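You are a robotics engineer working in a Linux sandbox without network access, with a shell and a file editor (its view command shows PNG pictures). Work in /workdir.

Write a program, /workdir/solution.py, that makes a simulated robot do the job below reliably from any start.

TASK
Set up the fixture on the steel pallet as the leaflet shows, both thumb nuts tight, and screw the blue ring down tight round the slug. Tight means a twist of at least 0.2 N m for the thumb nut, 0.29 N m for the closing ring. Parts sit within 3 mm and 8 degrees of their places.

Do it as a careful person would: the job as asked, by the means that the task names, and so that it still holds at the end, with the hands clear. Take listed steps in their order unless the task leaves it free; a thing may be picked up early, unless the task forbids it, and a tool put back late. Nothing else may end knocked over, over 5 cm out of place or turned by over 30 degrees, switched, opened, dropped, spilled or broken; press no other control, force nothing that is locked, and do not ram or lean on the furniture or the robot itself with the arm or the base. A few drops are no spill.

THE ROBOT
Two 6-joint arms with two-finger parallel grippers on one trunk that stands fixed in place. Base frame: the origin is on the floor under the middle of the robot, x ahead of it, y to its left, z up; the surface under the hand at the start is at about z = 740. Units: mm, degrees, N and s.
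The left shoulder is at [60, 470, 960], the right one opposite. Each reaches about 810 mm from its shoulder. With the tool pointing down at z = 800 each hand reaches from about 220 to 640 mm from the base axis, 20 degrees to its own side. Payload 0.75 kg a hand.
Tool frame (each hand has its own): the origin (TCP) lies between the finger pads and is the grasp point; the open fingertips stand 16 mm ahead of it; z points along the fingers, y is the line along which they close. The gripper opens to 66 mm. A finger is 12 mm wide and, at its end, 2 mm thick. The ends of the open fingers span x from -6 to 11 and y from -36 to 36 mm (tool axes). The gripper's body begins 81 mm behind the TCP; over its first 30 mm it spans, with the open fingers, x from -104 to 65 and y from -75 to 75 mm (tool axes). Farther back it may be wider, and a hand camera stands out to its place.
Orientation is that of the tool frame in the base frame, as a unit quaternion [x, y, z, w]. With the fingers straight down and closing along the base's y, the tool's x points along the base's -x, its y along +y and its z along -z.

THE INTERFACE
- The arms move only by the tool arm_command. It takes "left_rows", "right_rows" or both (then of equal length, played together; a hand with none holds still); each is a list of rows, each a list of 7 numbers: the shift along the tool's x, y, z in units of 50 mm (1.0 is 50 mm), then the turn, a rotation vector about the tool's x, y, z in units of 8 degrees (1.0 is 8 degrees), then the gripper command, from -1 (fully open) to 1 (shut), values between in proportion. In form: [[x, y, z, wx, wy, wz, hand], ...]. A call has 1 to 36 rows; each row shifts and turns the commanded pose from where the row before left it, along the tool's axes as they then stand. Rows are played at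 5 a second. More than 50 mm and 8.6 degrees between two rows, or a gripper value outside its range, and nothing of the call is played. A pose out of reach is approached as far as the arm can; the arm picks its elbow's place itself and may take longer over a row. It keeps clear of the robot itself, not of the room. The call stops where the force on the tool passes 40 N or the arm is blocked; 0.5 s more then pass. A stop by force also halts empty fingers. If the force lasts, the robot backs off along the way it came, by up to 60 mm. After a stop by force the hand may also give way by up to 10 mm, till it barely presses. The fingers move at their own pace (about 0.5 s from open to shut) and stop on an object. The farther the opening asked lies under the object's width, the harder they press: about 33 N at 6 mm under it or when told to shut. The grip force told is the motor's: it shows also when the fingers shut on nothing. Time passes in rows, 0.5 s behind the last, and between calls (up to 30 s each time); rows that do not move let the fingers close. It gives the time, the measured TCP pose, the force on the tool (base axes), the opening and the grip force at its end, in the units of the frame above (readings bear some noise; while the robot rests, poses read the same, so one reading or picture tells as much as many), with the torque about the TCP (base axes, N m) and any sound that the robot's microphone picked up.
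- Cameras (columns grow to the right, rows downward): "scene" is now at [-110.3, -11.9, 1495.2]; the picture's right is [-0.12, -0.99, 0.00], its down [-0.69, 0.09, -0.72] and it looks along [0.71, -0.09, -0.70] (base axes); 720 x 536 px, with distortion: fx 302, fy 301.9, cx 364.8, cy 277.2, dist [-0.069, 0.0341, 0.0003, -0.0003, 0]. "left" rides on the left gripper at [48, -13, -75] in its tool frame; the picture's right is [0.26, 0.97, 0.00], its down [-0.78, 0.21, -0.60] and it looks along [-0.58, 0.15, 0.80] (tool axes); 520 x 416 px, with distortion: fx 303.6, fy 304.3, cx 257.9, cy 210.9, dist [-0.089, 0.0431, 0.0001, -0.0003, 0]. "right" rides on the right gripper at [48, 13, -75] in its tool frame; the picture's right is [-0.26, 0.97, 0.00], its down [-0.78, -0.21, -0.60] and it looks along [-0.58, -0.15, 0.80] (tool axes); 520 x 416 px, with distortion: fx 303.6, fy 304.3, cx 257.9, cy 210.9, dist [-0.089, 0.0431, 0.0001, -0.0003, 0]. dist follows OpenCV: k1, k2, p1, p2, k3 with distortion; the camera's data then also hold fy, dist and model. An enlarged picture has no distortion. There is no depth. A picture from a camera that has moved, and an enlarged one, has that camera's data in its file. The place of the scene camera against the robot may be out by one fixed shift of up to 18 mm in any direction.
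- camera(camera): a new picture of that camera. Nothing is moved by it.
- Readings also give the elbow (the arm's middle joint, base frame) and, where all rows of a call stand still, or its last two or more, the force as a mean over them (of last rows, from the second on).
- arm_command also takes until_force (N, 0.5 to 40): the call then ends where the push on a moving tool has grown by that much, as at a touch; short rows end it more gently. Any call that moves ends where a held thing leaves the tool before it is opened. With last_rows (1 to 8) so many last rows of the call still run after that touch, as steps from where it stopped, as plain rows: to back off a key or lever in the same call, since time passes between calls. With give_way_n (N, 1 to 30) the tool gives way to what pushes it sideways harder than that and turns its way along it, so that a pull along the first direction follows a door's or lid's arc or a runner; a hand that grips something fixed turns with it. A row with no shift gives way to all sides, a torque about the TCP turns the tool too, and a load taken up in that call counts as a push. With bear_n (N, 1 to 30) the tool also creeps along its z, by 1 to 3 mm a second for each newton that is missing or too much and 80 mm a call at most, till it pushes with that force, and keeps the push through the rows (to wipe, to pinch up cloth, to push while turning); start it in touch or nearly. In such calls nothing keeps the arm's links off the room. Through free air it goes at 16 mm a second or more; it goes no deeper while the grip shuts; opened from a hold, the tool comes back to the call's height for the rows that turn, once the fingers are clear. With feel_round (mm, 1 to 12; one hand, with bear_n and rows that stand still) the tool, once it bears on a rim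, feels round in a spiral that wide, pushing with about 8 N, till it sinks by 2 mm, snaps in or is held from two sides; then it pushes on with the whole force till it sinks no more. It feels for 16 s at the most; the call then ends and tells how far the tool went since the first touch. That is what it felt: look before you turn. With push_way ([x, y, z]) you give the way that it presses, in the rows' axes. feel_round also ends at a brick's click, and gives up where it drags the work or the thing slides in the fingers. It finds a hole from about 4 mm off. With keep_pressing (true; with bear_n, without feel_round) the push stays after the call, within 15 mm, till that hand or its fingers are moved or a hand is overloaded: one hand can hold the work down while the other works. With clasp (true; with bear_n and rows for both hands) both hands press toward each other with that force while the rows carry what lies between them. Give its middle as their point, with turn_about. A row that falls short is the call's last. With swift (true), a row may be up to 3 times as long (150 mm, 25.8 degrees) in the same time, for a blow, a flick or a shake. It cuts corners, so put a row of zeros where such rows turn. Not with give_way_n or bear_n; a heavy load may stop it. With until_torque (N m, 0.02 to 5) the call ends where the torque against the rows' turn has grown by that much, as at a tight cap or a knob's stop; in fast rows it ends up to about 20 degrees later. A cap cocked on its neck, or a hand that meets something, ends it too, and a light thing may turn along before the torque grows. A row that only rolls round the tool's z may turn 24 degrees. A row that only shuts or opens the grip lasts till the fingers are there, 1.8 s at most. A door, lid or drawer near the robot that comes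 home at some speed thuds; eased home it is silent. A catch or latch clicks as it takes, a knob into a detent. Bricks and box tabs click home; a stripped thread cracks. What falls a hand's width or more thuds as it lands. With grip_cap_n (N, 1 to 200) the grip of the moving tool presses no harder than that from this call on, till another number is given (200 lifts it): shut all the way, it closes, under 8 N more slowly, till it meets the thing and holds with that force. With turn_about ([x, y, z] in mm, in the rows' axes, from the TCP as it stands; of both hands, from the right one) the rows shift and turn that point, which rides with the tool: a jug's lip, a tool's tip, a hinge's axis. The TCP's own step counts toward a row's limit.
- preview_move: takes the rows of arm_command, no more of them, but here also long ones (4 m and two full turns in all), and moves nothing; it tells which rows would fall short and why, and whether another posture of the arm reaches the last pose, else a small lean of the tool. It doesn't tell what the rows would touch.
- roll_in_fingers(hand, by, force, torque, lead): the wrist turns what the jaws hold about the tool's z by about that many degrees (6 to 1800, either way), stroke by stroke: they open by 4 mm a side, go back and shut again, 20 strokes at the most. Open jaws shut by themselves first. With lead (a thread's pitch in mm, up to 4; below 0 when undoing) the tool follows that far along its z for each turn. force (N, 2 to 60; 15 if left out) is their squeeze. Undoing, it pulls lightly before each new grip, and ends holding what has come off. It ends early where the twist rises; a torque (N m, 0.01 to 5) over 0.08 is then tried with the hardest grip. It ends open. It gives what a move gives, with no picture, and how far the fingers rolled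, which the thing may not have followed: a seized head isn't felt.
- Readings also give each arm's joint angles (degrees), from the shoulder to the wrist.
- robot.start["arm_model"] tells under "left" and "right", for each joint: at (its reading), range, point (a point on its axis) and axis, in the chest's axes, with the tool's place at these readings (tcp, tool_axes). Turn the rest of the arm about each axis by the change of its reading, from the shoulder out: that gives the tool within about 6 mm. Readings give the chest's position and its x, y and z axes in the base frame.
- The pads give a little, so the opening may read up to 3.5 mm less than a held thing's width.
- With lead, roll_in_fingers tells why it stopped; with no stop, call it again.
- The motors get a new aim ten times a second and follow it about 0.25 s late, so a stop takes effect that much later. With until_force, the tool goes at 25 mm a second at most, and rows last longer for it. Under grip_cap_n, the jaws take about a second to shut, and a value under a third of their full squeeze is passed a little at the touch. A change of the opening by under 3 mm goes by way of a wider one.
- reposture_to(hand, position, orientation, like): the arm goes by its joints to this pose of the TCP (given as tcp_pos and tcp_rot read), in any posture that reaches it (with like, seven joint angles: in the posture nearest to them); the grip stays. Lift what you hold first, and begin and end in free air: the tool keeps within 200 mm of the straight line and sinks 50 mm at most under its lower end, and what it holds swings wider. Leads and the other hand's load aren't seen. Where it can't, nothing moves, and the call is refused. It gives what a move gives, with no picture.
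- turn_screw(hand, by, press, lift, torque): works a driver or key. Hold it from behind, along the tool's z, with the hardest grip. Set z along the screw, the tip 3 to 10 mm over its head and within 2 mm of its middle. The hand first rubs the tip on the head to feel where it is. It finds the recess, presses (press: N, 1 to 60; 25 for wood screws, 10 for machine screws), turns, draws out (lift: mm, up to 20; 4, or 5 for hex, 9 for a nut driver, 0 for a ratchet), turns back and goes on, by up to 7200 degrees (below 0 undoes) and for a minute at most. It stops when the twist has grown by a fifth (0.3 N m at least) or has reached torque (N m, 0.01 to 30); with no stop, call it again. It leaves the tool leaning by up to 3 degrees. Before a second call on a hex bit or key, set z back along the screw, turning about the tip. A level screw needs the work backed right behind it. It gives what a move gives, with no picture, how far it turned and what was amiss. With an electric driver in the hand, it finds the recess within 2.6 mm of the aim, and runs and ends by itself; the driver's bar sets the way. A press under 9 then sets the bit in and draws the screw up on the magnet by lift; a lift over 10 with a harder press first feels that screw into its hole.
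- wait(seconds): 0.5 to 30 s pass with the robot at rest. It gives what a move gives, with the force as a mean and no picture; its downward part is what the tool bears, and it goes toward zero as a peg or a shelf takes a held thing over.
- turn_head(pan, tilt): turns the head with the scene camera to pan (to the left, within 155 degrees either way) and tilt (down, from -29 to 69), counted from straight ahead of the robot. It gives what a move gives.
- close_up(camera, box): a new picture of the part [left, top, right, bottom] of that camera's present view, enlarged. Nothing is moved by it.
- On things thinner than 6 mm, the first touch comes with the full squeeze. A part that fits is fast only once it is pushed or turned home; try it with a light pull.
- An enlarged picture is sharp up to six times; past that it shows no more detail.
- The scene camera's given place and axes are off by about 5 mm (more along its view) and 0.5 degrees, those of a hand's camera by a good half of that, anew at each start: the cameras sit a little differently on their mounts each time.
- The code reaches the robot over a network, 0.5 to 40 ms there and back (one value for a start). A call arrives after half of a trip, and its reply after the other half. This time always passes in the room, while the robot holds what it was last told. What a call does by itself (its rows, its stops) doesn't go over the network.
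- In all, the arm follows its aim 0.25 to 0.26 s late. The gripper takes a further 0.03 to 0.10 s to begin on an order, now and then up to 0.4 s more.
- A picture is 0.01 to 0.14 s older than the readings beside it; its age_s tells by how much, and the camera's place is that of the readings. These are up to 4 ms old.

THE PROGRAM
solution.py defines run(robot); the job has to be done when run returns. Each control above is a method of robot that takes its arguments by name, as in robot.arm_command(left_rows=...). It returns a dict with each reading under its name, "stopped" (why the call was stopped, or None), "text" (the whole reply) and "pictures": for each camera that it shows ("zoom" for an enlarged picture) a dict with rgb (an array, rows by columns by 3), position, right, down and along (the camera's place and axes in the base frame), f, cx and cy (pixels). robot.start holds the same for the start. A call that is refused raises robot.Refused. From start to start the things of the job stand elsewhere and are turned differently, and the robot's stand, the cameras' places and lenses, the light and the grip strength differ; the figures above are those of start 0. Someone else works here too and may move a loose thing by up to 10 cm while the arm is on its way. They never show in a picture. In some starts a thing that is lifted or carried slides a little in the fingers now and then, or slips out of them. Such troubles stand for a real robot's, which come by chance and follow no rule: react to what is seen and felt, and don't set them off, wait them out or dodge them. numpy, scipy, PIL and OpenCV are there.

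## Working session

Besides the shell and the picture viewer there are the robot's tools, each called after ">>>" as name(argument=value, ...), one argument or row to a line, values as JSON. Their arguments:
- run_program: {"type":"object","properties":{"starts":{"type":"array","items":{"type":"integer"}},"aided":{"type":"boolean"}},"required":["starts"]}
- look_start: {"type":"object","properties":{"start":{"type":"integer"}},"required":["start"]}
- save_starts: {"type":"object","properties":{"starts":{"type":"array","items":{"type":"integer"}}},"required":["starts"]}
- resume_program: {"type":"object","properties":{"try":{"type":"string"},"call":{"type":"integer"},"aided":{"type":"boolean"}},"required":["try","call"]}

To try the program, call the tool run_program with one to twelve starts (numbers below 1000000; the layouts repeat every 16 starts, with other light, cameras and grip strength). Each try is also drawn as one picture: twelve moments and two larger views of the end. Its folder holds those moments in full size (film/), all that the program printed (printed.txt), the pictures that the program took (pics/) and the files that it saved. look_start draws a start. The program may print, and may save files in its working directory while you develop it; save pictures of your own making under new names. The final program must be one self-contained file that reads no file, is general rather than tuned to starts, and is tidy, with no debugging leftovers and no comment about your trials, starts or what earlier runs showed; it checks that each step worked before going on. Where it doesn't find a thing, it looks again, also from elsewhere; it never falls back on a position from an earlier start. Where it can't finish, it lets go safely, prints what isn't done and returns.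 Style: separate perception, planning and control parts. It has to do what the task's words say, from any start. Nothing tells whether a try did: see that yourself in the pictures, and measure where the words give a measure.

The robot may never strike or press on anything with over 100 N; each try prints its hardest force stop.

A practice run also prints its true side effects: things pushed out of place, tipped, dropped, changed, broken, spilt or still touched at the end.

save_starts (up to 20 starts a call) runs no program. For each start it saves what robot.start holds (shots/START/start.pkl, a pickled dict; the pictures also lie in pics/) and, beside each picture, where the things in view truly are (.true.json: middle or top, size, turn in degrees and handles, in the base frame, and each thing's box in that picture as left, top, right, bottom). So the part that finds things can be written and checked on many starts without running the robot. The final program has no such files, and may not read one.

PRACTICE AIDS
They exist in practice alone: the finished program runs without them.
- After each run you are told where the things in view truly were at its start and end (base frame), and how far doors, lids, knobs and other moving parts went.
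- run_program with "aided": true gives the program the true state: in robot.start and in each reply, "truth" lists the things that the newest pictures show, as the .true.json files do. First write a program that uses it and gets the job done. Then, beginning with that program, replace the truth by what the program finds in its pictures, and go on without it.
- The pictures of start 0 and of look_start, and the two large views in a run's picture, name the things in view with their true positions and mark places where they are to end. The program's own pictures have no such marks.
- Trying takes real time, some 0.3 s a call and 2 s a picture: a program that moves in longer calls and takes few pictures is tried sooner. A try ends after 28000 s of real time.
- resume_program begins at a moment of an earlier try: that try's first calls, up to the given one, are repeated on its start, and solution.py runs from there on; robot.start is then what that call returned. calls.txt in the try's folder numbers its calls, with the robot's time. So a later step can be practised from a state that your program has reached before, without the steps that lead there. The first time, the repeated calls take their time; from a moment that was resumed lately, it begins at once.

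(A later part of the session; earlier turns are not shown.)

```bash
cd /workdir; grep -v "^   CALL" runs/017_start3/log.txt | cut -c1-170 | sed -n 1,150p
```

```text
SURVEY1 c18 10s pallet0.91 holder0.95 riser0.94 chuck0.87 ring0.66 slug0.70 jaw0.88 jaw0.90 nut0.80 nut0.71 pin0.77 pin0.79 missing []
CHECKPOINT pin 18
PLAN pin left cost 0.04 lean 0 depth 7 seat 0 [302.54 191.4  778.  ] [-0.  0.  1.] [394.66  13.4  764.  ]
   look1 c21 t30 l d [-5.8  5.4  0.8 -0.1  0.7 -0.3] q0.82 pin0.69 1.0s
   look2 c24 t33 l d [-0.1 -0.  -0.3 -0.  -0.  -0. ] q0.83 pin0.83 0.3s
   look3 c31 t42 l d [ 1.5  0.3  0.3 -0.3 -0.1 -0.1] q0.82 pallet0.84 pin0.85 hold [0.4 0.1 0.2 0.2 0.3 0.1] 0.9s
   look4 c35 t44 l d [-0.   0.1  0.1  0.   0.  -0. ] q0.79 pallet0.76 pin0.81 hold [-0.7  0.3 -0.  -0.3 -1.   0. ] 0.7s
   enter pin miss 1.4 from 5.2 to -4.5 [ 0.34 -0.67] [-6.4  8.7  0.2]
   sink pin 1.3 [ 0.57 -0.99] [0.2 0.  2. ]
   sink pin 0.1 [ 0.57 -1.08] [-0.4  0.2  2.9]
   look5 c49 t60 l d [ 0.  -0.   0.2 -0.  -0.  -0. ] q0.74 pallet0.78 pin0.76 0.5s
   gauge -0.1 [ 0.33 -1.09] 0.6 0.76
PLAN pin right cost 1.12 lean -20 depth 7 seat 0 [437.82 -62.74 777.99] [ 0. -0.  1.] [394.92  89.37 764.  ]
   look6 c53 t70 r d [-7.3  1.6  6.6  5.1  0.9 -4.4] q0.81 nut0.81 pin0.84 1.0s
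   look7 c56 t73 r d [-0.4 -0.1 -0.7 -0.   0.1 -0. ] q0.86 nut0.83 pin0.89 0.3s
   look8 c62 t80 r d [ 2.3 -0.7  1.  -0.  -0.   0. ] q0.91 pallet0.90 pin0.90 hold [ 0.2  0.2 -0.2 -0.6  0.2  0.4] 0.6s
   look9 c66 t82 r d [ 0.  -0.1 -0.  -0.   0.1  0. ] q0.93 pallet0.91 pin0.85 hold [-0.  -0.   0.1 -0.1  0.1  0. ] 0.4s
   enter pin miss 3.1 from -1.4 to -4.6 [0.32 0.3 ] [ -6.8 -12.2   1.3]
   sink pin 7.3 [1.63 2.29] [-1.5 -4.   5.2]
   sink pin 2.5 [1.54 1.87] [-0.2 -1.5  5.1]
   sink pin 1.1 [1.48 2.43] [ -6.3 -13.2   5.2]
   look10 c84 t104 r d [ 0.6  0.8  0.3  0.1 -0.1  0. ] q0.79 pallet0.81 pin0.47![2 2 1]t1/0 0.5s
   gauge -0.3 [-0.14 -0.06] 0.5 0.78
CHECKPOINT riser 84
PLAN riser left cost 0.82 lean 0 depth 3 seat 0 [404.52 324.14 764.19] [-0.01  0.23  0.97] [394.77  51.34 780.  ]
   look11 c88 t113 l d [-0.8 -3.3 -0.2 -0.1  0.2 -0.2] q0.93 riser0.91 0.3s
   look12 c91 t117 l d [ 0.  -0.1 -0.1  0.   0.  -0. ] q0.90 riser0.91 0.3s
   look13 c97 t129 l d [ 1.3  1.   0.5 -0.  -0.   0.2] q0.72 pallet0.91 riser0.89 hold [-0.6  0.1  4.5  0.2 -1.  -0. ] 0.9s
   look14 c101 t131 l d [ 0.1  0.1 -0.   0.  -0.   0. ] q0.74 pallet0.94 riser0.89 hold [-0.  0.  0. -0. -0.  0.] 0.6s
   enter riser miss 1.0 from 1.7 to -5.3 [-0.26 -0.45] [-0.4  0.3 -0.6]
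   sink riser 0.2 [-0.27 -0.53] [0.2 1.1 5. ]
   look15 c111 t143 l d [ 0.  -0.  -0.3 -0.   0.1  0. ] q0.72 pallet0.84 board0.90 riser0.87 pin0.58 pin0.42 0.8s
   gauge -0.2 [-0.27 -0.55] 0.1 0.87
CHECKPOINT chuck 111
PLAN chuck left cost 0.27 lean -10 depth 7 seat 0 [550.08 125.95 775.78] [-0. -0.  1.] [394.9   51.34 794.  ]
   look16 c114 t147 l d [-0.2  0.  -0.8  0.1 -0.1 -0. ] q0.82 chuck0.86 0.2s
   look17 c117 t150 l d [ 0.1 -0.1  0.1 -0.  -0.1 -0. ] q0.88 chuck0.87 0.2s
   look18 c125 t159 l d [-0.   0.1  0.1  0.1  0.1  0. ] q0.85 pallet0.94 riser0.90 chuck0.86 hold [-0.1  0.1  0.1  0.  -0.1  0.1] 0.8s
   look19 c129 t161 l d [ 0.1 -0.3  0.2 -0.   0.   0. ] q0.82 pallet0.79 chuck0.87 hold [-0.   0.  -0.   0.  -0.1 -0.1] 0.7s
   enter chuck miss 1.3 from 4.1 to -8.3 [-0.43 -0.01] [ 0.3 -1.9 -1.1]
   sink chuck 0.1 [ 0.54 -1.19] [0.5 1.  5.9]
   look20 c144 t179 l d [-0.1  0.2 -0.2  0.1 -0.  -0. ] q0.82 pallet0.89 riser0.86 chuck0.84 0.7s
   gauge -0.1 [ 0.57 -0.97] 0.1 0.84
CHECKPOINT nut 144
PLAN nut right cost 0.26 lean -5 depth 6.5 seat 0 [ 446.26 -103.47  766.81] [-0. -0.  1.] [394.71 -10.6  806.  ]
   look21 c148 t188 r d [-2.7  1.6 -1.3 -0.   0.2  0.2] q0.79 nut0.78 0.6s
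   look22 c151 t191 r d [ 0.1 -0.  -0.1  0.  -0.  -0. ] q0.83 nut0.87 0.2s
   look23 c157 t198 r d [ 0.7 -0.8  1.9  0.1  0.1  0. ] q0.83 nut0.88 hold [-0.2 -0.1 -0.4  0.5 -0.4 -0.1] 1.0s
   look24 c161 t200 r d [ 0.1 -0.   0.   0.   0.  -0. ] q0.83 nut0.86 hold [ 0.  -0.1 -0.   0.2  0.  -0. ] 0.8s
   enter nut miss 0.7 from 4.3 to -0.0 [0.58 1.94] [1.6 1.5 9. ]
   look25 c170 t209 r d [ 0.1 -0.  -0.1  0.   0.  -0. ] q0.86 nut0.91 hold [ 1.9 -0.1 -0.5  0.3  9.  -0.1] 0.7s
   enter nut miss 2.7 from 2.8 to -4.2 [-1.18  0.36] [ 6.2  7.5 -1.5]
   sink nut 9.1 [-0.38 -0.66] [-4.9 -5.4  4.1]
   sink nut 8.9 [-0.14 -0.5 ] [ -7.9 -11.3   7.7]
   sink nut 9.0 [ 0.1  -0.22] [-11.4 -15.1  11.2]
   look26 c188 t231 r d [ 0.1 -0.3 -0.1 -0.   0.  -0. ] q0.84 nut0.85 0.8s
   gauge 9.3 [-0.57 -0.48] 0.6 0.85
SCREW a thumb nut right 0 300.0
   look27 c192 t238 r d [1.9 1.1 0.2 0.6 0.1 0. ] q0.75 nut0.55 1.5s
   gauge 7.8 [0.19 0.3 ] 0.4 0.61
   look28 c196 t243 r d [-0.   0.4 -0.3  0.1 -0.1  0. ] q0.80 nut0.78 pin0.84 0.9s
   gauge 7.6 [0.19 0.41] 0.3 0.78
   stroke 0 147 [ 0.63 -0.18 20.31] [-3.1 -5.2  2.6] 0.03 False
   stroke 1 147 [ 0.42 -0.76 20.58] [5.  6.1 9.2] -0.03 False
   look29 c212 t271 r d [-0.  -0.2 -0.1 -0.  -0.  -0. ] q0.81 nut0.76 pin0.90 1.2s
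   gauge 5.6 [-0.06  0.12] 0.5 0.76
   stroke 2 147 [ 1.01 -1.01 18.93] [-0.6 -2.4 10.3] 0.03 False
   stroke 3 146 [ 1.12 -0.11 19.68] [-1.8 -3.7  7.7] 0.07 False
   look30 c229 t301 r d [-0.3  0.1 -0.3  0.   0.  -0. ] q0.83 nut0.81 pin0.89 0.8s
   gauge 3.4 [-0.16  0.14] 0.8 0.81
   stroke 4 146 [ 0.66 -1.48 17.51] [3.  3.3 8.2] 0.03 False
   stroke 5 146 [ 0.83 -1.04 19.39] [-0.6 -1.2  7.8] 0.04 False
   look31 c246 t331 r d [-0.1  0.1  0.1  0.   0.  -0. ] q0.82 nut0.75 pin0.90 0.9s
   gauge 1.2 [-0.17  0.15] 0.7 0.75
   stroke 6 146 [ 0.98 -0.01 20.43] [-1.3 -1.8  6.6] 0.01 False
   stroke 7 -58 [-0.38  0.42 18.95] [4.2 5.6 1.8] -0.06 True
      tighten 3.0 0.31 [-2.1 -3.  -0.2]
      tighten 4.4 0.36 [ 1.5 -0.1 -0.2]
      tighten 5.3 0.32 [ 3.1  3.4 -0.1]
      tighten 6.7 0.39 [ 2.2  2.2 -0.4]
      tighten 7.2 0.38 [ 3.   4.  -0.8]
      tighten 7.9 0.41 [4.  4.6 1.2]
      tighten 8.3 0.39 [-0.3 -0.9  1.1]
      tighten 8.8 0.45 [-1.6 -3.6  0.3]
      tighten 9.2 0.43 [-2.  -3.2  1.3]
      tighten 9.6 0.39 [ 2.7  2.6 -0.2]
      tighten 10.2 0.39 [ 3.5  3.  -0.6]
      tighten 10.8 0.36 [6.6 7.5 4.8]
      tighten 11.6 0.35 [7.3 8.5 4.4]
      tighten 12.6 0.37 [6.7 9.1 4. ]
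      tighten 13.4 0.36 [7.3 8.3 3.7]
      tighten 14.3 0.33 [6.1 8.3 4.1]
      tighten 15.5 0.32 [ 2.3  3.4 -0.5]
      tighten 16.9 0.33 [5.7 8.  2. ]
      tighten 18.1 0.35 [ 4.4  3.8 -0.1]
      tighten 19.1 0.32 [3.6 3.3 0.8]
      tighten 20.4 0.30 [2.9 2.7 0.6]
      tighten 22.0 0.25 [1.5 1.2 0.5]
      tighten 24.1 0.19 [ 1.5  1.  -0.3]
      tighten 26.9 0.20 [ 1.1  0.2 -0.8]
      tighten 29.5 0.18 [ 0.8 -0.4 -0.2]
   stroke 8 -141 [-0.53 -0.67 18.24] [2.8 4.  2.3] -0.04 True
      tighten 3.0 0.39 [2.7 1.9 1.8]
      tighten 3.6 0.41 [5.8 7.  4.8]
      tighten 4.0 0.41 [-2.1 -4.3 -0.3]
      tighten 4.4 0.42 [-0.6 -1.8 -0.1]
      tighten 4.8 0.35 [-0.4 -1.   1. ]
      tighten 5.8 0.43 [-1.4 -2.9 -0.3]
      tighten 6.2 0.44 [1.8 2.5 0.9]
      tighten 6.6 0.47 [3.1 3.7 1.5]
      tighten 7.0 0.40 [-1.4 -1.  -0.4]
      tighten 7.4 0.43 [-1.8 -3.3 -0.1]
      tighten 7.8 0.37 [2.2 3.5 0.7]
      tighten 8.6 0.40 [2.9 4.7 1.3]
      tighten 9.0 0.35 [-2.7 -3.8  0.4]
      tighten 10.0 0.38 [2.3 3.8 0.5]
      tighten 10.7 0.34 [4.  5.9 1.7]
      tighten 11.8 0.40 [2.5 3.9 1.4]
      tighten 12.2 0.33 [-2.5 -3.3 -0.5]
      tighten 13.5 0.36 [-2.2 -2.1 -0.4]
      tighten 14.4 0.28 [-6.3 -6.5  0.2]
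      tighten 16.1 0.27 [4.3 5.2 5.5]
      tighten 18.0 0.22 [6.1 6.9 5.7]
      tighten 20.5 0.26 [-4.8 -4.1  0.2]
      tighten 22.5 0.26 [2.9 2.5 1.9]
      tighten 24.5 0.18 [ 0.5  0.6 -0.2]
      tighten 27.4 0.12 [4.  7.  6.3]
      tighten 30.4 0.17 [ 0.9  3.  -0.6]
   stroke 9 -131 [-1.07 -0.35 17.57] [0.8 1.5 0.9] -0.09 True
      tighten 3.0 0.34 [2.9 2.9 1.6]
      tighten 4.1 0.34 [2.  2.8 0. ]
      tighten 5.2 0.32 [3.3 3.3 1.2]
      tighten 6.6 0.34 [-2.1 -3.7 -0.3]
      tighten 7.7 0.25 [-4.  -5.7 -0.9]
      tighten 9.8 0.27 [ 0.8 -0.5 -0.6]
      tighten 11.7 0.21 [-1.5 -0.6 -0.5]
      tighten 14.2 0.24 [2.1 1.9 0.1]
      tighten 16.4 0.19 [-2.8 -1.7 -0.1]
      tighten 19.2 0.04 [2.6 4.  2.4]
      tighten 22.2 0.17 [2.6 2.8 2. ]
      tighten 25.2 0.30 [2.8 5.3 2.4]
      tighten 26.8 0.33 [3.2 4.8 2.3]
      tighten 28.0 0.31 [4.6 6.6 5. ]
   look32 c344 t424 r d [ 0.1  0.2 -0.   0.  -0.   0. ] q0.83 nut0.76 pin0.91 1.0s
   gauge -0.1 [-0.22  0.15] 0.8 0.76
   stroke 10 -133 [-3.28 -0.56 19.12] [-0.6 -0.5  1.1] -0.05 True
      tighten 3.0 0.39 [3.2 3.7 2.3]
      tighten 3.6 0.42 [-0.1 -1.2 -0.3]
      tighten 4.0 0.39 [-1.1 -1.5 -0.2]
      tighten 4.5 0.46 [ 0.  -2.7 -0.5]
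```

View /workdir/runs/017_start3/film.png

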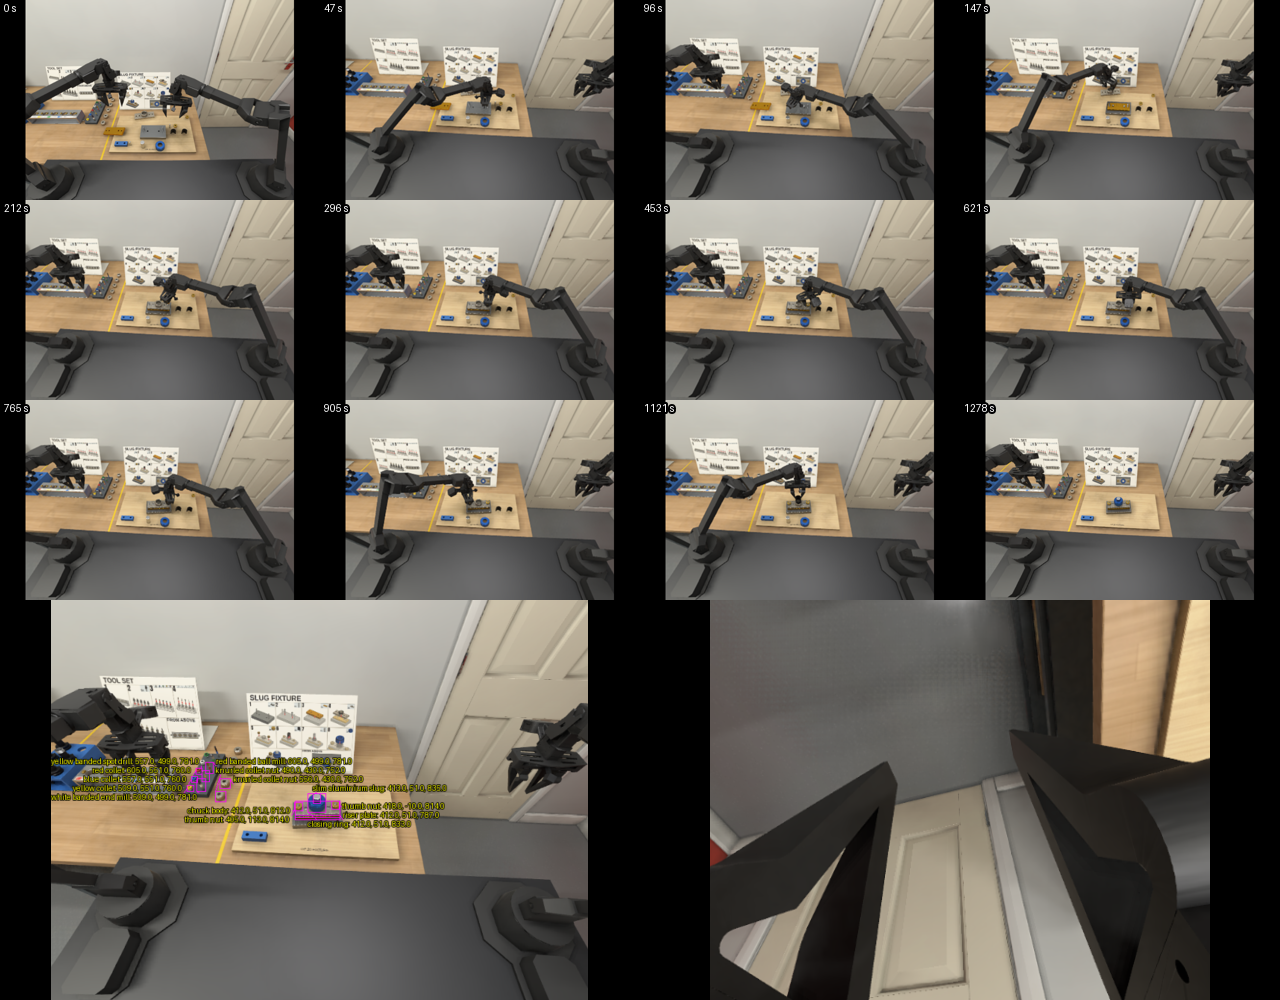

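```bash
cd /workdir; cat > dev/tw.py <<'EOF'
import sys,re,glob
for run in sys.argv[1:]:
    cur=None;n=0
    for l in open(glob.glob(f'/workdir/runs/{run}/log.txt')[0]):
        if l.startswith('      tighten'): cur.append(l.split()[1]+':'+l.split()[2][-3:].replace('.','')); continue
        if cur:
            n+=1
            if n<=2: print('     T',' '.join(cur[:18]))
        cur=[]
        if l.startswith('SCREW'): print(run,l.strip()); n=0
        if l.startswith(('SETBACK',)): print(l.strip())
        if l.startswith('   stroke') and 'True' in l and n<2: print(l.rstrip())
EOF
python3 dev/tw.py 017_start3 017_start0 017_start1 | cut -c1-220; python3 - <<'EOF'
import pickle
for s in (3,0,1,14):
    d=pickle.load(open(f'/workdir/runs/017_start{s}/log.pkl','rb'))
    print(s,max(r['left_gripper_force'] for n,k,r in d['rec']),max(r['right_gripper_force'] for n,k,r in d['rec']))
r=[x for x in d['rec'] if x[2]['stopped']]
print(set(x[2]['stopped'][:60] for x in r)); print(r[0][2]['text'][:1500])
EOF
```

```text
017_start3 SCREW a thumb nut right 0 300.0
   stroke 7 -58 [-0.38  0.42 18.95] [4.2 5.6 1.8] -0.06 True
     T 3.0:31 4.4:36 5.3:32 6.7:39 7.2:38 7.9:41 8.3:39 8.8:45 9.2:43 9.6:39 10.2:39 10.8:36 11.6:35 12.6:37 13.4:36 14.3:33 15.5:32 16.9:33
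   stroke 8 -141 [-0.53 -0.67 18.24] [2.8 4.  2.3] -0.04 True
     T 3.0:39 3.6:41 4.0:41 4.4:42 4.8:35 5.8:43 6.2:44 6.6:47 7.0:40 7.4:43 7.8:37 8.6:40 9.0:35 10.0:38 10.7:34 11.8:40 12.2:33 13.5:36
SETBACK a thumb nut does not get tight
017_start3 SCREW a thumb nut right 0 300.0
   stroke 0 -149 [-1.26 -0.62 21.91] [-2.2 -2.5 -1.5] -0.10 True
     T 3.0:35 4.0:34 5.1:31 6.6:29 8.2:26 10.2:20 12.9:17 15.9:08 18.9:12 21.9:22 24.3:37 25.1:37 25.9:38 26.6:41 27.0:41 27.4:39 27.9:45 28.3:43
   stroke 1 -120 [-3.47  0.46 15.98] [-1.2 -2.7 -0.3] -0.09 True
     T 3.0:37 3.8:37 4.6:31 6.0:36 6.9:33 8.1:33 9.3:30 10.9:29 12.6:13 15.6:25 17.7:16 20.7:14 23.7:27 25.6:30 27.1:34 28.2:36
SETBACK the fingers did not close on a thumb nut as they should
017_start3 SCREW a thumb nut right -5 175.0
   stroke 0 -76 [ 0.07 -1.43 16.58] [-1.4 -2.2  0.7] -0.13 True
     T 3.0:40 3.4:39 4.0:43 4.4:33 5.6:46 6.0:44 6.4:36 7.3:51 7.7:38 8.4:46 8.8:44 9.2:41 9.6:43 10.0:43 10.4:39 10.9:37 11.7:26 13.7:32
   stroke 1 -61 [-1.31  0.86 17.51] [-4.3 -5.7 -0.1] -0.04 True
     T 3.0:42 3.4:46 3.8:41 4.2:43 4.6:40 5.0:40 5.5:39 6.0:34 7.2:40 7.6:30 9.2:32 10.5:27 12.4:28 14.2:23 16.5:25 18.6:15 21.6:10 24.6:11
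017_start3 SCREW a thumb nut left 0 305.0
   stroke 7 -65 [ 0.35  0.39 19.48] [ 1.7 -0.2  0.1] -0.17 True
     T 3.0:31 4.4:40 4.9:35 5.9:42 6.3:36 7.2:36 8.1:38 8.7:37 9.5:41 9.9:40 10.4:34 11.5:44 11.9:49 12.3:46
017_start3 SCREW the ring left 0 305.0
   stroke 3 28 [-0.95  2.36 22.41] [-0.1  0.7  0.5] -0.27 True
     T 3.0:30 5.9:41 7.5:49 8.2:47 9.2:54 9.6:51 10.1:57 10.5:48 11.4:66 11.8:66
017_start0 SCREW a thumb nut right 0 305.0
   stroke 7 -62 [ 0.09 -0.2  22.05] [1.1 2.  0.6] -0.01 True
     T 3.0:31 4.4:26 6.4:35 7.4:33 8.7:33 9.9:38 10.6:35 11.6:36 12.4:36 13.3:32 14.7:34 15.8:34 16.9:27 18.8:26 20.8:22 23.2:23 25.6:17 28.6:18
   stroke 8 -114 [-2.13  0.66 18.66] [-1.3 -2.2  1.6] -0.05 True
     T 3.0:41 3.4:29 5.1:32 6.4:33 7.6:32 9.0:37 9.7:36 10.6:33 11.8:34 13.0:28 14.7:27 16.6:22 19.1:18 22.0:20 24.6:14 27.6:13 30.6:28
SETBACK a thumb nut does not get tight
017_start0 SCREW a thumb nut right 0 305.0
   stroke 0 -130 [-2.05 -0.01 20.09] [-1.9 -1.5 -0.2] -0.03 True
     T 3.0:34 4.1:32 5.4:35 6.4:32 7.8:32 9.1:27 11.0:23 13.3:22 15.8:17 18.8:17 21.8:09 24.8:17 27.8:29 29.4:33
   stroke 1 -72 [-0.63  0.46 17.35] [-1.7 -0.3 -0.2] 0.01 True
     T 3.0:43 3.4:37 4.2:38 4.8:37 5.6:38 6.3:35 7.3:32 8.6:37 9.4:29 11.1:27 13.0:31 14.4:31 15.8:28 17.6:23 20.0:16 23.0:12 26.0:14 29.0:25
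SETBACK a thumb nut does not get tight
017_start0 SCREW a thumb nut right 0 300.0
   stroke 0 -145 [-1.01 -0.03 19.48] [0.2 1.3 1. ] -0.01 True
     T 3.0:37 3.8:40 4.2:34 5.3:32 6.7:31 8.1:28 9.9:32 11.2:25 13.3:24 15.6:19 18.3:17 21.3:15 24.3:15 27.3:27 29.2:33
   stroke 1 -147 [-0.54 -0.08 18.19] [0.  0.3 0.3] -0.05 True
     T 3.0:34 4.1:36 5.0:44 5.4:44 5.8:37 6.6:36 7.5:32 8.8:33 10.0:34 11.1:32 12.5:30 14.0:29 15.7:22 18.1:22 20.6:19 23.4:17 26.4:13 29.4:21
017_start0 SCREW a thumb nut right 0 305.0
   stroke 7 -41 [-0.16 -1.34 17.45] [4.6 7.1 3.3] -0.04 True
     T 3.0:27 4.9:30 6.4:32 7.8:35 8.8:33 10.0:34 11.1:33 12.3:29 14.0:29 15.7:24 17.9:24 20.1:22 22.6:16 25.6:09 28.6:10
   stroke 8 -95 [-3.63  2.24 20.23] [2.4 3.5 2.8] -0.06 True
     T 3.0:37 3.8:34 4.9:33 6.1:35 7.1:37 7.9:33 9.1:31 10.6:24 12.8:31 14.2:25 16.3:26 18.3:16 21.3:15 24.3:17 27.3:18 30.2:28
SETBACK a thumb nut does not get tight
017_start0 SCREW a thumb nut right 0 305.0
   stroke 0 -143 [-0.86 -0.04 18.74] [0.9 1.6 0.7] -0.02 True
     T 3.0:41 3.4:38 4.1:37 4.8:37 5.6:37 6.4:34 7.5:36 8.4:30 10.0:32 11.3:25 13.4:24 15.6:18 18.5:16 21.5:14 24.5:09 27.5:12 30.5:29
   stroke 1 -142 [-0.09  0.13 19.67] [3.  3.8 1.1] -0.04 True
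     T 3.0:40 3.4:34 4.6:37 5.3:36 6.2:32 7.6:32 8.9:31 10.3:28 12.1:30 13.7:18 16.6:19 19.3:15 22.3:08 25.3:10 28.3:23
017_start0 SCREW the ring right 0 300.0
   stroke 3 59 [-3.92  0.68 24.2 ] [-5.  -3.4  1.7] -0.11 True
     T 3.0:15 6.0:19 9.0:27 12.0:31 14.7:29 17.7:37 19.8:43 21.2:48 22.1:52 22.5:55 22.9:53 23.3:57 23.7:53 24.1:62 24.5:59
017_start1 SCREW a thumb nut right 0 300.0
   stroke 7 3 [-5.34 -4.73 16.23] [-7.9 -8.3 -1.5] -0.09 True
     T 3.0:32 4.3:36 5.2:34 6.3:24 8.6:31 10.0:35 11.0:32 12.3:38 13.0:38 13.7:35 14.7:36 15.6:41 16.0:38 16.6:32 18.0:39 18.5:38 19.2:36 20.1:22
017_start1 SCREW a thumb nut left 0 300.0
   stroke 7 -62 [ 0.02  0.35 20.12] [ 2.5 -2.3  0.8] -0.20 True
     T 3.0:29 4.7:33 5.9:34 7.0:36 7.9:38 8.6:41 9.0:37 9.7:39 10.3:38 11.0:40 11.4:40 11.8:43 12.2:36 13.1:44 13.5:44 13.9:39 14.5:44 14.9:44
   stroke 8 -137 [ 0.08  0.5  20.33] [-2.9  3.2 -0.5] -0.06 True
     T 3.0:45 3.4:35 4.4:45 4.8:40 5.2:41 5.6:37 6.4:40 6.9:35 7.9:36 8.8:38 9.4:35 10.4:37 11.2:31 12.6:31 14.1:29 15.8:31 17.2:28 19.0:23
SETBACK the fingers did not close on the slug as they should
SETBACK the fingers did not close on the slug as they should
SETBACK the fingers did not close on the slug as they should
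SETBACK the fingers did not close on the slug as they should
SETBACK the fingers did not close on the slug as they should
SETBACK the fingers did not close on the slug as they should
SETBACK the fingers did not close on the slug as they should
SETBACK the fingers did not close on the slug as they should
SETBACK the fingers did not close on the slug as they should
SETBACK the fingers did not close on the slug as they should
SETBACK the fingers did not close on the slug as they should
SETBACK the fingers did not close on the slug as they should
SETBACK the fingers did not close on the slug as they should
SETBACK the fingers did not close on the slug as they should
SETBACK the fingers did not close on the slug as they should
SETBACK the fingers did not close on the slug as they should
SETBACK the fingers did not close on the slug as they should
SETBACK the fingers did not close on the slug as they should
SETBACK the fingers did not close on the slug as they should
SETBACK the fingers did not close on the slug as they should
SETBACK the fingers did not close on the slug as they should
SETBACK the fingers did not close on the slug as they should
3 33.8 33.8
0 33.9 34.0
1 33.7 33.6
14 22.0 21.8
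{'stopped in row 2 (right hand): the torque grew by the amount', 'stopped in row 5 (right hand): the torque grew by the amount', 'stopped in row 8 (right hand): the torque grew by the amount', 'stopped in row 11 (right hand): the torque grew by the amoun', 'stopped in row 3 (right hand): the torque grew by the amount', 'stopped in row 6 (left hand): the torque grew by the amount ', 'stopped in row 18 (right hand): the held thing left the tool', 'stopped in row 8 (left hand): the torque grew by the amount ', 'stopped in row 9 (right hand): the arm was blocked (hand on ', 'stopped in row 16 (left hand): the torque grew by the amount', 'stopped in row 5 (left hand): the torque grew by the amount ', 'stopped in row 7 (left hand): the held thing left the tool; ', 'stopped in row 3 (left hand): the torque grew by the amount ', 'stopped in row 10 (left hand): the torque grew by the amount', 'stopped in row 5 (left hand): the held thing left the tool; ', 'stopped in row 17 (left hand): the held thing left the tool;', 'stopped in row 4 (right hand): the torque grew by the amount', 'stopped in row 9 (right hand): the torque grew by the amount', 'stopped in row 1 (left hand): the held thing left the tool; ', 'stopped in row 9 (left hand): the torque grew by the amount ', 'stopped in row 4 (left hand): the torque grew by the amount '}
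t: 310.7
left_tcp_pos: [337.3, 478.7, 1027.7]
left_tcp_rot: [0.02, 1.0, 0.017, 0.002]
left_contact_force: [0.5, 0.7, 1.1]
left_torque: [-0.03, -0.02, 0.0]
left_gripper_width: 54.9
left_gripper_force: 0.1
left_joint angles: [-0.4, -15.2, 0.0, 112.5, -2.0, 82.5, -2.4]
left_elbow: [38.0, 468.7, 1263.5]
right_tcp_pos: [402.7, -13.1, 825.8]
right_tcp_rot: [0.825, -0.566, 0.003, 0.007]
right_contact_force: [-4.4, -5.0, 0.5]
right_torque: [0.11, -0.08, -0.04]
right_gripper_width: 25.3
right_gripper_force: 11.2
right_joint angles: [53.3, 55.0, 0.0, 46.1, -0.5, 79.8, -57.8]
right_elbow: [224.8, -246.1, 1083.2]
right joints allow a turn about the tool's z of: [230.0, -110.0]
chest position: [0.0, -0.1, 960.0]
chest axes: [[1.0, 0.0, 0.0], [0.0, 1.0, 0.0], [0.0, 0.0, 1.0]]
head pan, tilt: [3.0, 52.0]
stopped in row 8 (right hand): the torque grew by the amount asked; the commanded pose is now the measured one
```

```bash
cd /workdir; python3 dev/tw.py 017_start14 | cut -c1-200 | head -24; grep -n -v "^   CALL\|tighten" runs/017_start14/log.txt | cut -c1-170 | sed -n '52,130p'
```

```text
017_start14 SCREW a thumb nut right 0 300.0
   stroke 7 -58 [ 0.86 -1.24 20.78] [-4.4 -5.   0.5] -0.04 True
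     T 3.0:22 5.4:23 7.8:20 10.4:20 13.1:17 16.1:14 19.1:10 22.1:07 25.1:18 28.0:18
   stroke 8 -149 [-0.28 -0.27 20.05] [1.9 3.4 0.7] -0.08 True
     T 3.0:30 4.6:30 6.1:30 7.7:23 10.0:23 12.3:18 15.2:20 17.9:19 20.7:15 23.7:11 26.7:08 29.7:11
SETBACK a thumb nut does not get tight
017_start14 SCREW a thumb nut right 0 300.0
   stroke 0 -138 [-0.91 -0.3  20.01] [2.6 2.8 1.5] -0.02 True
     T 3.0:32 4.3:24 6.6:19 9.3:19 12.1:17 15.1:15 18.1:12 21.1:13 24.1:09 27.1:16 30.1:25
   stroke 1 -138 [-2.66 -0.73 18.6 ] [-2.7 -3.3  0.2] -0.10 True
     T 3.0:28 4.8:28 6.6:25 8.7:25 10.8:21 13.3:21 15.9:18 18.8:13 21.8:13 24.8:06 27.8:10 30.8:25
SETBACK the fingers did not close on a thumb nut as they should
017_start14 SCREW a thumb nut left 0 305.0
   stroke 0 -126 [ 0.22  0.44 21.29] [ 2.  -3.4  1.6] -0.01 True
     T 3.0:23 5.3:21 7.9:16 10.9:16 13.9:10 16.9:13 19.9:11 22.9:07 25.9:21 28.4:25
   stroke 1 143 [ 8.49 -0.7  16.99] [ 2.9 -4.7  0.5] 0.02 True
     T 3.0:07 6.0:03 9.0:06 12.0:06 15.0:05 18.0:02 21.0:07 24.0:10 27.0:08 30.0:07
SETBACK the fingers did not close on a thumb nut as they should
017_start14 SCREW a thumb nut left 0 300.0
   stroke 0 -95 [ 8.07  7.42 18.49] [ 0.5  4.  -0.4] -0.15 True
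     T 3.0:04 6.0:04 9.0:06 12.0:16 15.0:10 18.0:14 21.0:07 24.0:14 27.0:16 30.0:22
   stroke 1 -94 [14.67  5.67 19.96] [-0.1  5.8  0.2] -0.07 True
     T 3.0:01 6.0:03 9.0:03 12.0:03 15.0:04 18.0:08 21.0:03 24.0:07 27.0:08 30.0:08
SETBACK the fingers did not close on a thumb nut as they should
52:SCREW a thumb nut right 0 300.0
53:   look26 c168 t201 r d [ 1.7  1.8 -0.2  0.6 -0.1  0. ] q0.78 nut0.68 pin0.71 1.0s
54:   gauge 7.9 [0.16 0.24] 0.1 0.68
55:   look27 c172 t205 r d [-0.3 -0.1 -0.2 -0.1  0.  -0. ] q0.83 nut0.79 pin0.69 0.8s
56:   gauge 7.8 [0.18 0.25] 0.2 0.79
57:   stroke 0 150 [ 0.04 -0.13 20.42] [2.1 3.3 7.4] 0.02 False
58:   stroke 1 150 [-0.23 -0.49 18.83] [-3.7 -5.9  1.5] 0.07 False
59:   look28 c187 t232 r d [-0.1  0.1  0.1  0.   0.  -0.1] q0.83 nut0.77 pin0.80 0.9s
60:   gauge 5.8 [0.01 0.08] 0.2 0.77
61:   stroke 2 150 [ 0.16 -0.28 17.85] [-4.  -8.1  0.9] 0.02 False
62:   stroke 3 150 [ 0.15  0.51 18.11] [-4.9 -6.9 -0.1] 0.04 False
63:   look29 c202 t259 r d [ 0.1 -0.1 -0.3 -0.   0.  -0. ] q0.82 nut0.76 pin0.77 0.9s
64:   gauge 3.6 [0.05 0.09] 0.2 0.76
65:   stroke 4 150 [ 0.13 -0.09 19.05] [0.5 1.2 4.5] 0.00 False
66:   stroke 5 150 [-0.24 -0.78 19.66] [ 0.7 -1.   1.3] 0.03 False
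67:   look30 c218 t289 r d [ 0.1  0.1  0.2  0.  -0.   0.1] q0.84 nut0.74 pin0.79 0.7s
68:   gauge 1.5 [0.09 0.08] 0.3 0.74
69:   stroke 6 150 [ 0.28 -0.25 19.79] [-2.7 -3.4  4.6] 0.01 False
71:   stroke 7 -58 [ 0.86 -1.24 20.78] [-4.4 -5.   0.5] -0.04 True
83:   stroke 8 -149 [-0.28 -0.27 20.05] [1.9 3.4 0.7] -0.08 True
97:   stroke 9 -147 [ 0.33 -0.06 20.6 ] [-3.9 -4.3 -4.2] -0.14 True
112:   stroke 10 -144 [-0.79 -0.58 19.37] [3.  4.1 1.3] -0.06 True
126:   look31 c308 t382 r d [-0.2  0.3 -0.2  0.1  0.  -0.1] q0.84 nut0.80 pin0.76 0.7s
127:   gauge 0.3 [0.04 0.07] 0.5 0.80
129:   stroke 11 -143 [-0.99 -0.13 18.06] [2.9 3.1 1. ] -0.09 True
143:   stroke 12 -143 [ 0.68  0.25 19.01] [4.9 6.3 6.1] -0.10 True
158:   stroke 13 -140 [-0.71 -0.24 20.58] [3.8 4.  1.3] -0.02 True
171:   stroke 14 -140 [-0.69 -0.41 18.51] [-3.  -3.5 -0.5] -0.07 True
185:   stroke 15 -139 [-2.38 -0.57 18.18] [-3.8 -3.6 -0.9] -0.09 True
198:SETBACK a thumb nut does not get tight
199:SURVEY2 c421 2s pallet0.88 holder0.96 ring0.75 slug0.75 jaw0.84 jaw0.88 nut0.76 missing []
200:SCREW a thumb nut right 0 300.0
201:   look32 c426 t508 r d [ 0.3 -0.   0.2  0.  -0.   0. ] q0.80 nut0.65 pin0.89 1.0s
202:   gauge 0.0 [ 0.11 -0.06] 0.4 0.65
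203:   look33 c430 t512 r d [-0.2 -0.1 -0.  -0.1  0.   0. ] q0.81 nut0.77 pin0.71 0.6s
204:   gauge 0.2 [ 0.1  -0.05] 0.4 0.77
206:   stroke 0 -138 [-0.91 -0.3  20.01] [2.6 2.8 1.5] -0.02 True
219:   stroke 1 -138 [-2.66 -0.73 18.6 ] [-2.7 -3.3  0.2] -0.10 True
233:   stroke 2 -4 [-2.25 -4.29 16.54] [-4.  -5.7  0. ] -0.07 True
247:   stroke 3 -92 [-3.93  2.73 21.29] [-0.7  0.1  0.4] -0.07 True
260:   stroke 4 -121 [-1.45  0.24 20.65] [-2.8 -5.1 -0.8] -0.06 True
273:   stroke 5 -125 [-2.81 -0.23 19.06] [2.1 2.7 1.5] -0.06 True
287:   stroke 6 -22 [-1.04 -5.33 16.06] [-2.1 -1.7  6.3] -0.08 True
312:   look34 c589 t673 r d [-0.3 -0.1  0.4 -0.  -0.  -0.1] q0.82 nut0.91 pin0.86 0.8s
313:   gauge 0.1 [0.11 0.1 ] 0.5 0.91
314:SETBACK the fingers did not close on a thumb nut as they should
315:SURVEY3 c604 2s pallet0.88 holder0.96 ring0.75 slug0.75 jaw0.84 jaw0.88 nut0.76 missing []
316:SCREW a thumb nut left 0 305.0
317:   look35 c608 t704 l d [ 0.7 -1.2  0.1 -0.5  0.4  0.1] q0.80 nut0.79 pin0.51 0.9s
318:   gauge 1.4 [ 0.19 -0.38] 1.0 0.79
319:   look36 c612 t707 l d [-0.2 -0.1  0.   0.   0.  -0. ] q0.83 nut0.84 pin0.41 0.5s
320:   gauge 1.3 [ 0.18 -0.47] 1.2 0.84
322:   stroke 0 -126 [ 0.22  0.44 21.29] [ 2.  -3.4  1.6] -0.01 True
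334:   stroke 1 143 [ 8.49 -0.7  16.99] [ 2.9 -4.7  0.5] 0.02 True
345:SETBACK the fingers did not close on a thumb nut as they should
346:SURVEY4 c661 2s pallet0.88 holder0.96 ring0.75 slug0.75 jaw0.84 jaw0.88 nut0.76 missing []
347:SCREW a thumb nut left 0 300.0
348:   look37 c665 t776 l d [ 0.2 -0.1  0.1  0.   0.   0.1] q0.80 nut0.77 pin0.60 0.9s
349:   gauge 1.8 [ 0.2 -0.7] 1.1 0.77
350:   look38 c669 t779 l d [-0. -0. -0. -0.  0. -0.] q0.80 nut0.83 pin0.73 0.7s
351:   gauge 1.8 [ 0.19 -0.83] 0.9 0.83
353:   stroke 0 -95 [ 8.07  7.42 18.49] [ 0.5  4.  -0.4] -0.15 True
365:   stroke 1 -94 [14.67  5.67 19.96] [-0.1  5.8  0.2] -0.07 True
377:   stroke 2 -109 [ 9.18 -0.29 16.95] [0.2 3.9 0.2] -0.07 True
389:   stroke 3 -149 [-14.38 -14.18  21.3 ] [-0.9  2.4  2.4] -0.16 True
400:SETBACK the fingers did not close on a thumb nut as they should
401:SURVEY5 c756 2s pallet0.88 holder0.96 ring0.75 slug0.75 jaw0.84 jaw0.88 nut0.76 missing []
402:SCREW a thumb nut left 0 300.0
403:   look39 c760 t880 l d [ 0.3  0.  -0.1  0.  -0.   0.1] q0.83 nut0.84 pin0.84 1.1s
404:   gauge 2.0 [ 0.23 -0.78] 0.9 0.84
405:   look40 c764 t884 l d [-0.  -0.   0.1 -0.   0.  -0. ] q0.82 nut0.85 pin0.65 0.6s
406:   gauge 1.6 [ 0.21 -0.8 ] 0.7 0.85
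408:   stroke 0 -128 [-0.45 -1.55 20.9 ] [ 1.8 -3.3  0.3] -0.03 True
422:   stroke 1 -127 [-0.43 -0.2  19.16] [ 0.8 -4.7  3.2] -0.02 True
434:   stroke 2 -33 [-5.01  2.95 16.51] [-4.4  6.7  0.2] -0.12 True
459:   stroke 3 -128 [ 1.38  1.43 19.77] [-0.4 -0.5  0.9] -0.09 True
472:   stroke 4 -87 [ 3.82  1.45 17.74] [-0.8  2.1 -0.6] -0.10 True
487:   stroke 5 -126 [ 1.66  3.69 18.98] [-0.2 -0.6  1.4] -0.08 True
499:   stroke 6 -0 [-1.75  2.83 19.05] [ 0.2 -0.1 -0.6] -0.17 True
```

```bash
cd /workdir; cat > dev/pal.py <<'EOF'
import pickle,sys,glob,re
import numpy as np
name=sys.argv[1]
for run in sys.argv[2:]:
    d=pickle.load(open(glob.glob(f'/workdir/runs/{run}/log.pkl')[0],'rb')); last=None; out=[]
    marks=[(int(l.split()[2]),l.split()[1]) for l in open(glob.glob(f'/workdir/runs/{run}/log.txt')[0]) if l.startswith('CHECKPOINT')]
    for n,t in d['truth']:
        while marks and marks[0][0]<=n: out.append('|'+marks.pop(0)[1]+'|')
        if name in t['name'] and (name=='pallet' or t['centre'][2]>800):
            k=(*map(int,t['centre']),int(t['yaw']))
            if k!=last: out.append(f'c{n}:{k[0]},{k[1]},{"" if name=="pallet" else k[2]}/{k[3]}')
            last=k
    print(run,' '.join(out[:70]))
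EOF
python3 dev/pal.py pallet 017_start3 017_start0 017_start1 017_start14; python3 dev/pal.py 'thumb nut' 017_start14; python3 - <<'EOF'
import pickle
d=pickle.load(open('/workdir/runs/017_start3/log.pkl','rb'))
print([t for n,t in d['truth'] if 'thumb' in t['name']][-1]); print([t for n,t in d['truth'] if 'ring' in t['name']][-1])
EOF
grep -n "SCREW\|SETBACK" runs/017_start3/log.txt; grep -A40 "SCREW the ring" runs/017_start3/log.txt | grep -v tighten | cut -c1-200
```

```text
017_start3 c1:400,50,/-90 |pin| |riser| |chuck| |nut| c428:400,50,/-91 c583:400,49,/-91 c593:399,49,/-91 c605:406,53,/-87 c627:412,51,/-84 |jaw| |slug| |ring|
017_start0 c1:400,-50,/-90 |pin| |riser| |chuck| |nut| c422:400,-50,/-91 c424:400,-51,/-91 c892:400,-51,/-92 c1077:399,-51,/-92 c1128:399,-52,/-92 c1475:399,-52,/-93 c1529:399,-53,/-93 c1532:400,-51,/-93 c1560:399,-52,/-93 c1637:399,-53,/-93 |jaw| |slug| |ring|
017_start1 c1:450,0,/-90 |pin| |riser| |chuck| |nut| c263:450,1,/-90 c272:451,1,/-90 c362:450,1,/-90 c625:450,1,/-91 |jaw| |slug|
017_start14 c1:400,50,/-90 |pin| |riser| |chuck| |nut| c447:400,49,/-90 c481:400,50,/-90 c506:400,49,/-90 c573:400,50,/-90 c590:400,53,/-90 c591:375,97,/-103 c633:367,99,/-108 c647:349,73,/-101 c652:350,72,/-100 c673:350,72,/-101 c678:349,72,/-101 c681:349,73,/-101 c683:348,73,/-101 c685:350,65,/-99 c690:349,65,/-100 c693:348,65,/-100 c706:346,55,/-100 c717:345,55,/-100 c723:343,58,/-101 c727:343,57,/-101 c728:338,48,/-102 c813:338,47,/-102 c869:338,47,/-103 c871:338,47,/-102 c874:338,47,/-103 c970:337,47,/-103 c1007:337,48,/-103 c1010:336,48,/-103 c1011:336,48,/-104 c1014:337,41,/-101 c1015:337,40,/-101 c1017:334,34,/-102 c1019:330,33,/-105 c1038:330,35,/-105 c1039:334,44,/-104 c1041:334,45,/-104 c1042:336,52,/-104 c1043:336,53,/-104 c1044:342,68,/-102 c1070:342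,67,/-102 c1120:339,57,/-103 c1134:294,46,/-40 c1141:294,45,/-41 c1142:294,41,/-45 c1225:292,43,/-45 c1234:292,44,/-45 c1236:291,45,/-45 c1238:291,46,/-45 c1240:295,42,/-51 c1241:280,39,/-60 c1242:278,39,/-60 c1244:277,39,/-60 c1245:280,39,/-60 c1283:277,41,/-60 c1297:292,11,/-63 c1298:290,11,/-63 c1299:287,11,/-63 c1300:287,11,/-63 c1301:286,11,/-63 c1302:290,10,/-63 c1303:289,10,/-63 c1304:290,10,/-63 c1352:290,10,/-64 c1355:290,11,/-64 c1566:290,12,/-64
017_start14 |pin| |riser| |chuck| |nut| c142:403,-13,846/100 c146:400,-12,840/101 c150:400,-12,839/101 c151:400,-12,836/101 c152:401,-12,835/101 c154:401,-11,836/101 c156:400,-11,827/101 c157:400,-12,822/102 c174:400,-12,822/103 c175:400,-12,821/162 c181:400,-12,820/-139 c190:400,-12,819/-80 c196:400,-12,818/-20 c206:400,-12,817/39 c212:400,-12,816/99 c222:400,-12,816/100 c223:400,-12,815/160 c229:400,-12,814/72 c234:400,-12,814/71 c248:400,-12,814/70 c251:400,-12,814/69 c252:400,-12,814/68 c256:400,-12,814/67 c272:400,-12,814/66 c291:400,-12,814/65 c302:400,-12,814/64 c312:400,-12,814/65 c315:400,-12,814/64 c336:400,-12,814/63 c358:400,-12,814/62 c378:400,-12,814/61 c402:400,-12,814/60 c447:400,-13,814/60 c458:400,-13,814/59 c462:399,-13,814/59 c463:400,-13,814/59 c464:399,-13,814/59 c474:399,-13,814/58 c475:399,-13,814/59 c476:400,-13,814/59 c477:400,-13,814/58 c479:400,-13,814/57 c480:400,-12,814/55 c481:400,-12,814/54 c483:400,-12,814/51 c484:400,-12,814/50 c485:400,-12,814/48 c486:400,-12,814/47 c490:400,-12,814/48 c499:400,-12,814/47 c506:400,-13,814/47 c516:400,-13,814/48 c518:400,-13,814/47 c540:399,-13,814/47 c564:400,-13,814/47 c571:400,-13,814/46 c573:400,-12,814/46 c580:400,-12,814/45 c583:400,-12,814/44 c590:401,-9,814/45 c591:361,36,814/32 c633:348,40,814/27 c647:337,12,814/27 c652:339,11,814/28 c671:338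,11,814/28 c679:338,12,814/28
{'name': 'thumb nut', 'centre': [418.0, -10.0, 814.0], 'size': [26.0, 26.0, 17.0], 'yaw': 10.0, 'tilt': 0, 'foot_top_z': [806.0, 823.0]}
{'name': 'closing ring', 'centre': [412.0, 51.0, 833.0], 'size': [58.0, 58.0, 30.0], 'yaw': 172.0, 'tilt': 0, 'foot_top_z': [818.0, 848.0]}
59:SCREW a thumb nut right 0 300.0
282:SETBACK a thumb nut does not get tight
284:SCREW a thumb nut right 0 300.0
359:SETBACK the fingers did not close on a thumb nut as they should
361:SCREW a thumb nut right -5 175.0
444:SCREW a thumb nut left 0 305.0
526:SCREW the ring left 0 305.0
SCREW the ring left 0 305.0
   look75 c1000 t1205 l d [ 0.2 -0.4  0.  -0.2 -0.   0.1] q0.80 chuck0.77 ring0.77 slug0.75 0.7s
   gauge 6.5 [ 0.58 -0.64] 0.5 0.77
   look76 c1004 t1208 l d [-0.   0.2  0.3  0.   0.  -0. ] q0.83 chuck0.85 ring0.85 slug0.87 0.7s
   gauge 6.7 [ 0.47 -0.65] 0.3 0.85
   stroke 0 152 [ 0.55  0.49 22.46] [0.1 0.  3.1] 0.07 False
   stroke 1 151 [ 0.41  0.62 22.84] [ 3.5 -3.5  4.4] 0.08 False
   look77 c1018 t1235 l d [ 0.   0.1 -0.1  0.   0.  -0. ] q0.77 chuck0.85 ring0.55 slug0.87 0.8s
   gauge 3.4 [ 0.4  -0.67] 0.3 0.84
   stroke 2 151 [ 0.1   0.78 23.34] [-1.5  0.8  3.8] 0.06 False
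   CALL 1028 arm_command {'until_torque': 0.15} | t: 1258.0 / left joints allow a turn about the tool's z of: [150.0, -200.0] / stopped in row 12 (left hand): the torque grew by the amount asked; the 
   stroke 3 28 [-0.95  2.36 22.41] [-0.1  0.7  0.5] -0.27 True
   look78 c1045 t1270 l d [ 0.1 -0.2 -0.3 -0.  -0.  -0. ] q0.79 pallet0.86 chuck0.93 ring0.57 slug0.84 0.9s
   gauge 0.1 [ 0.26 -0.04] 0.5 0.78
```

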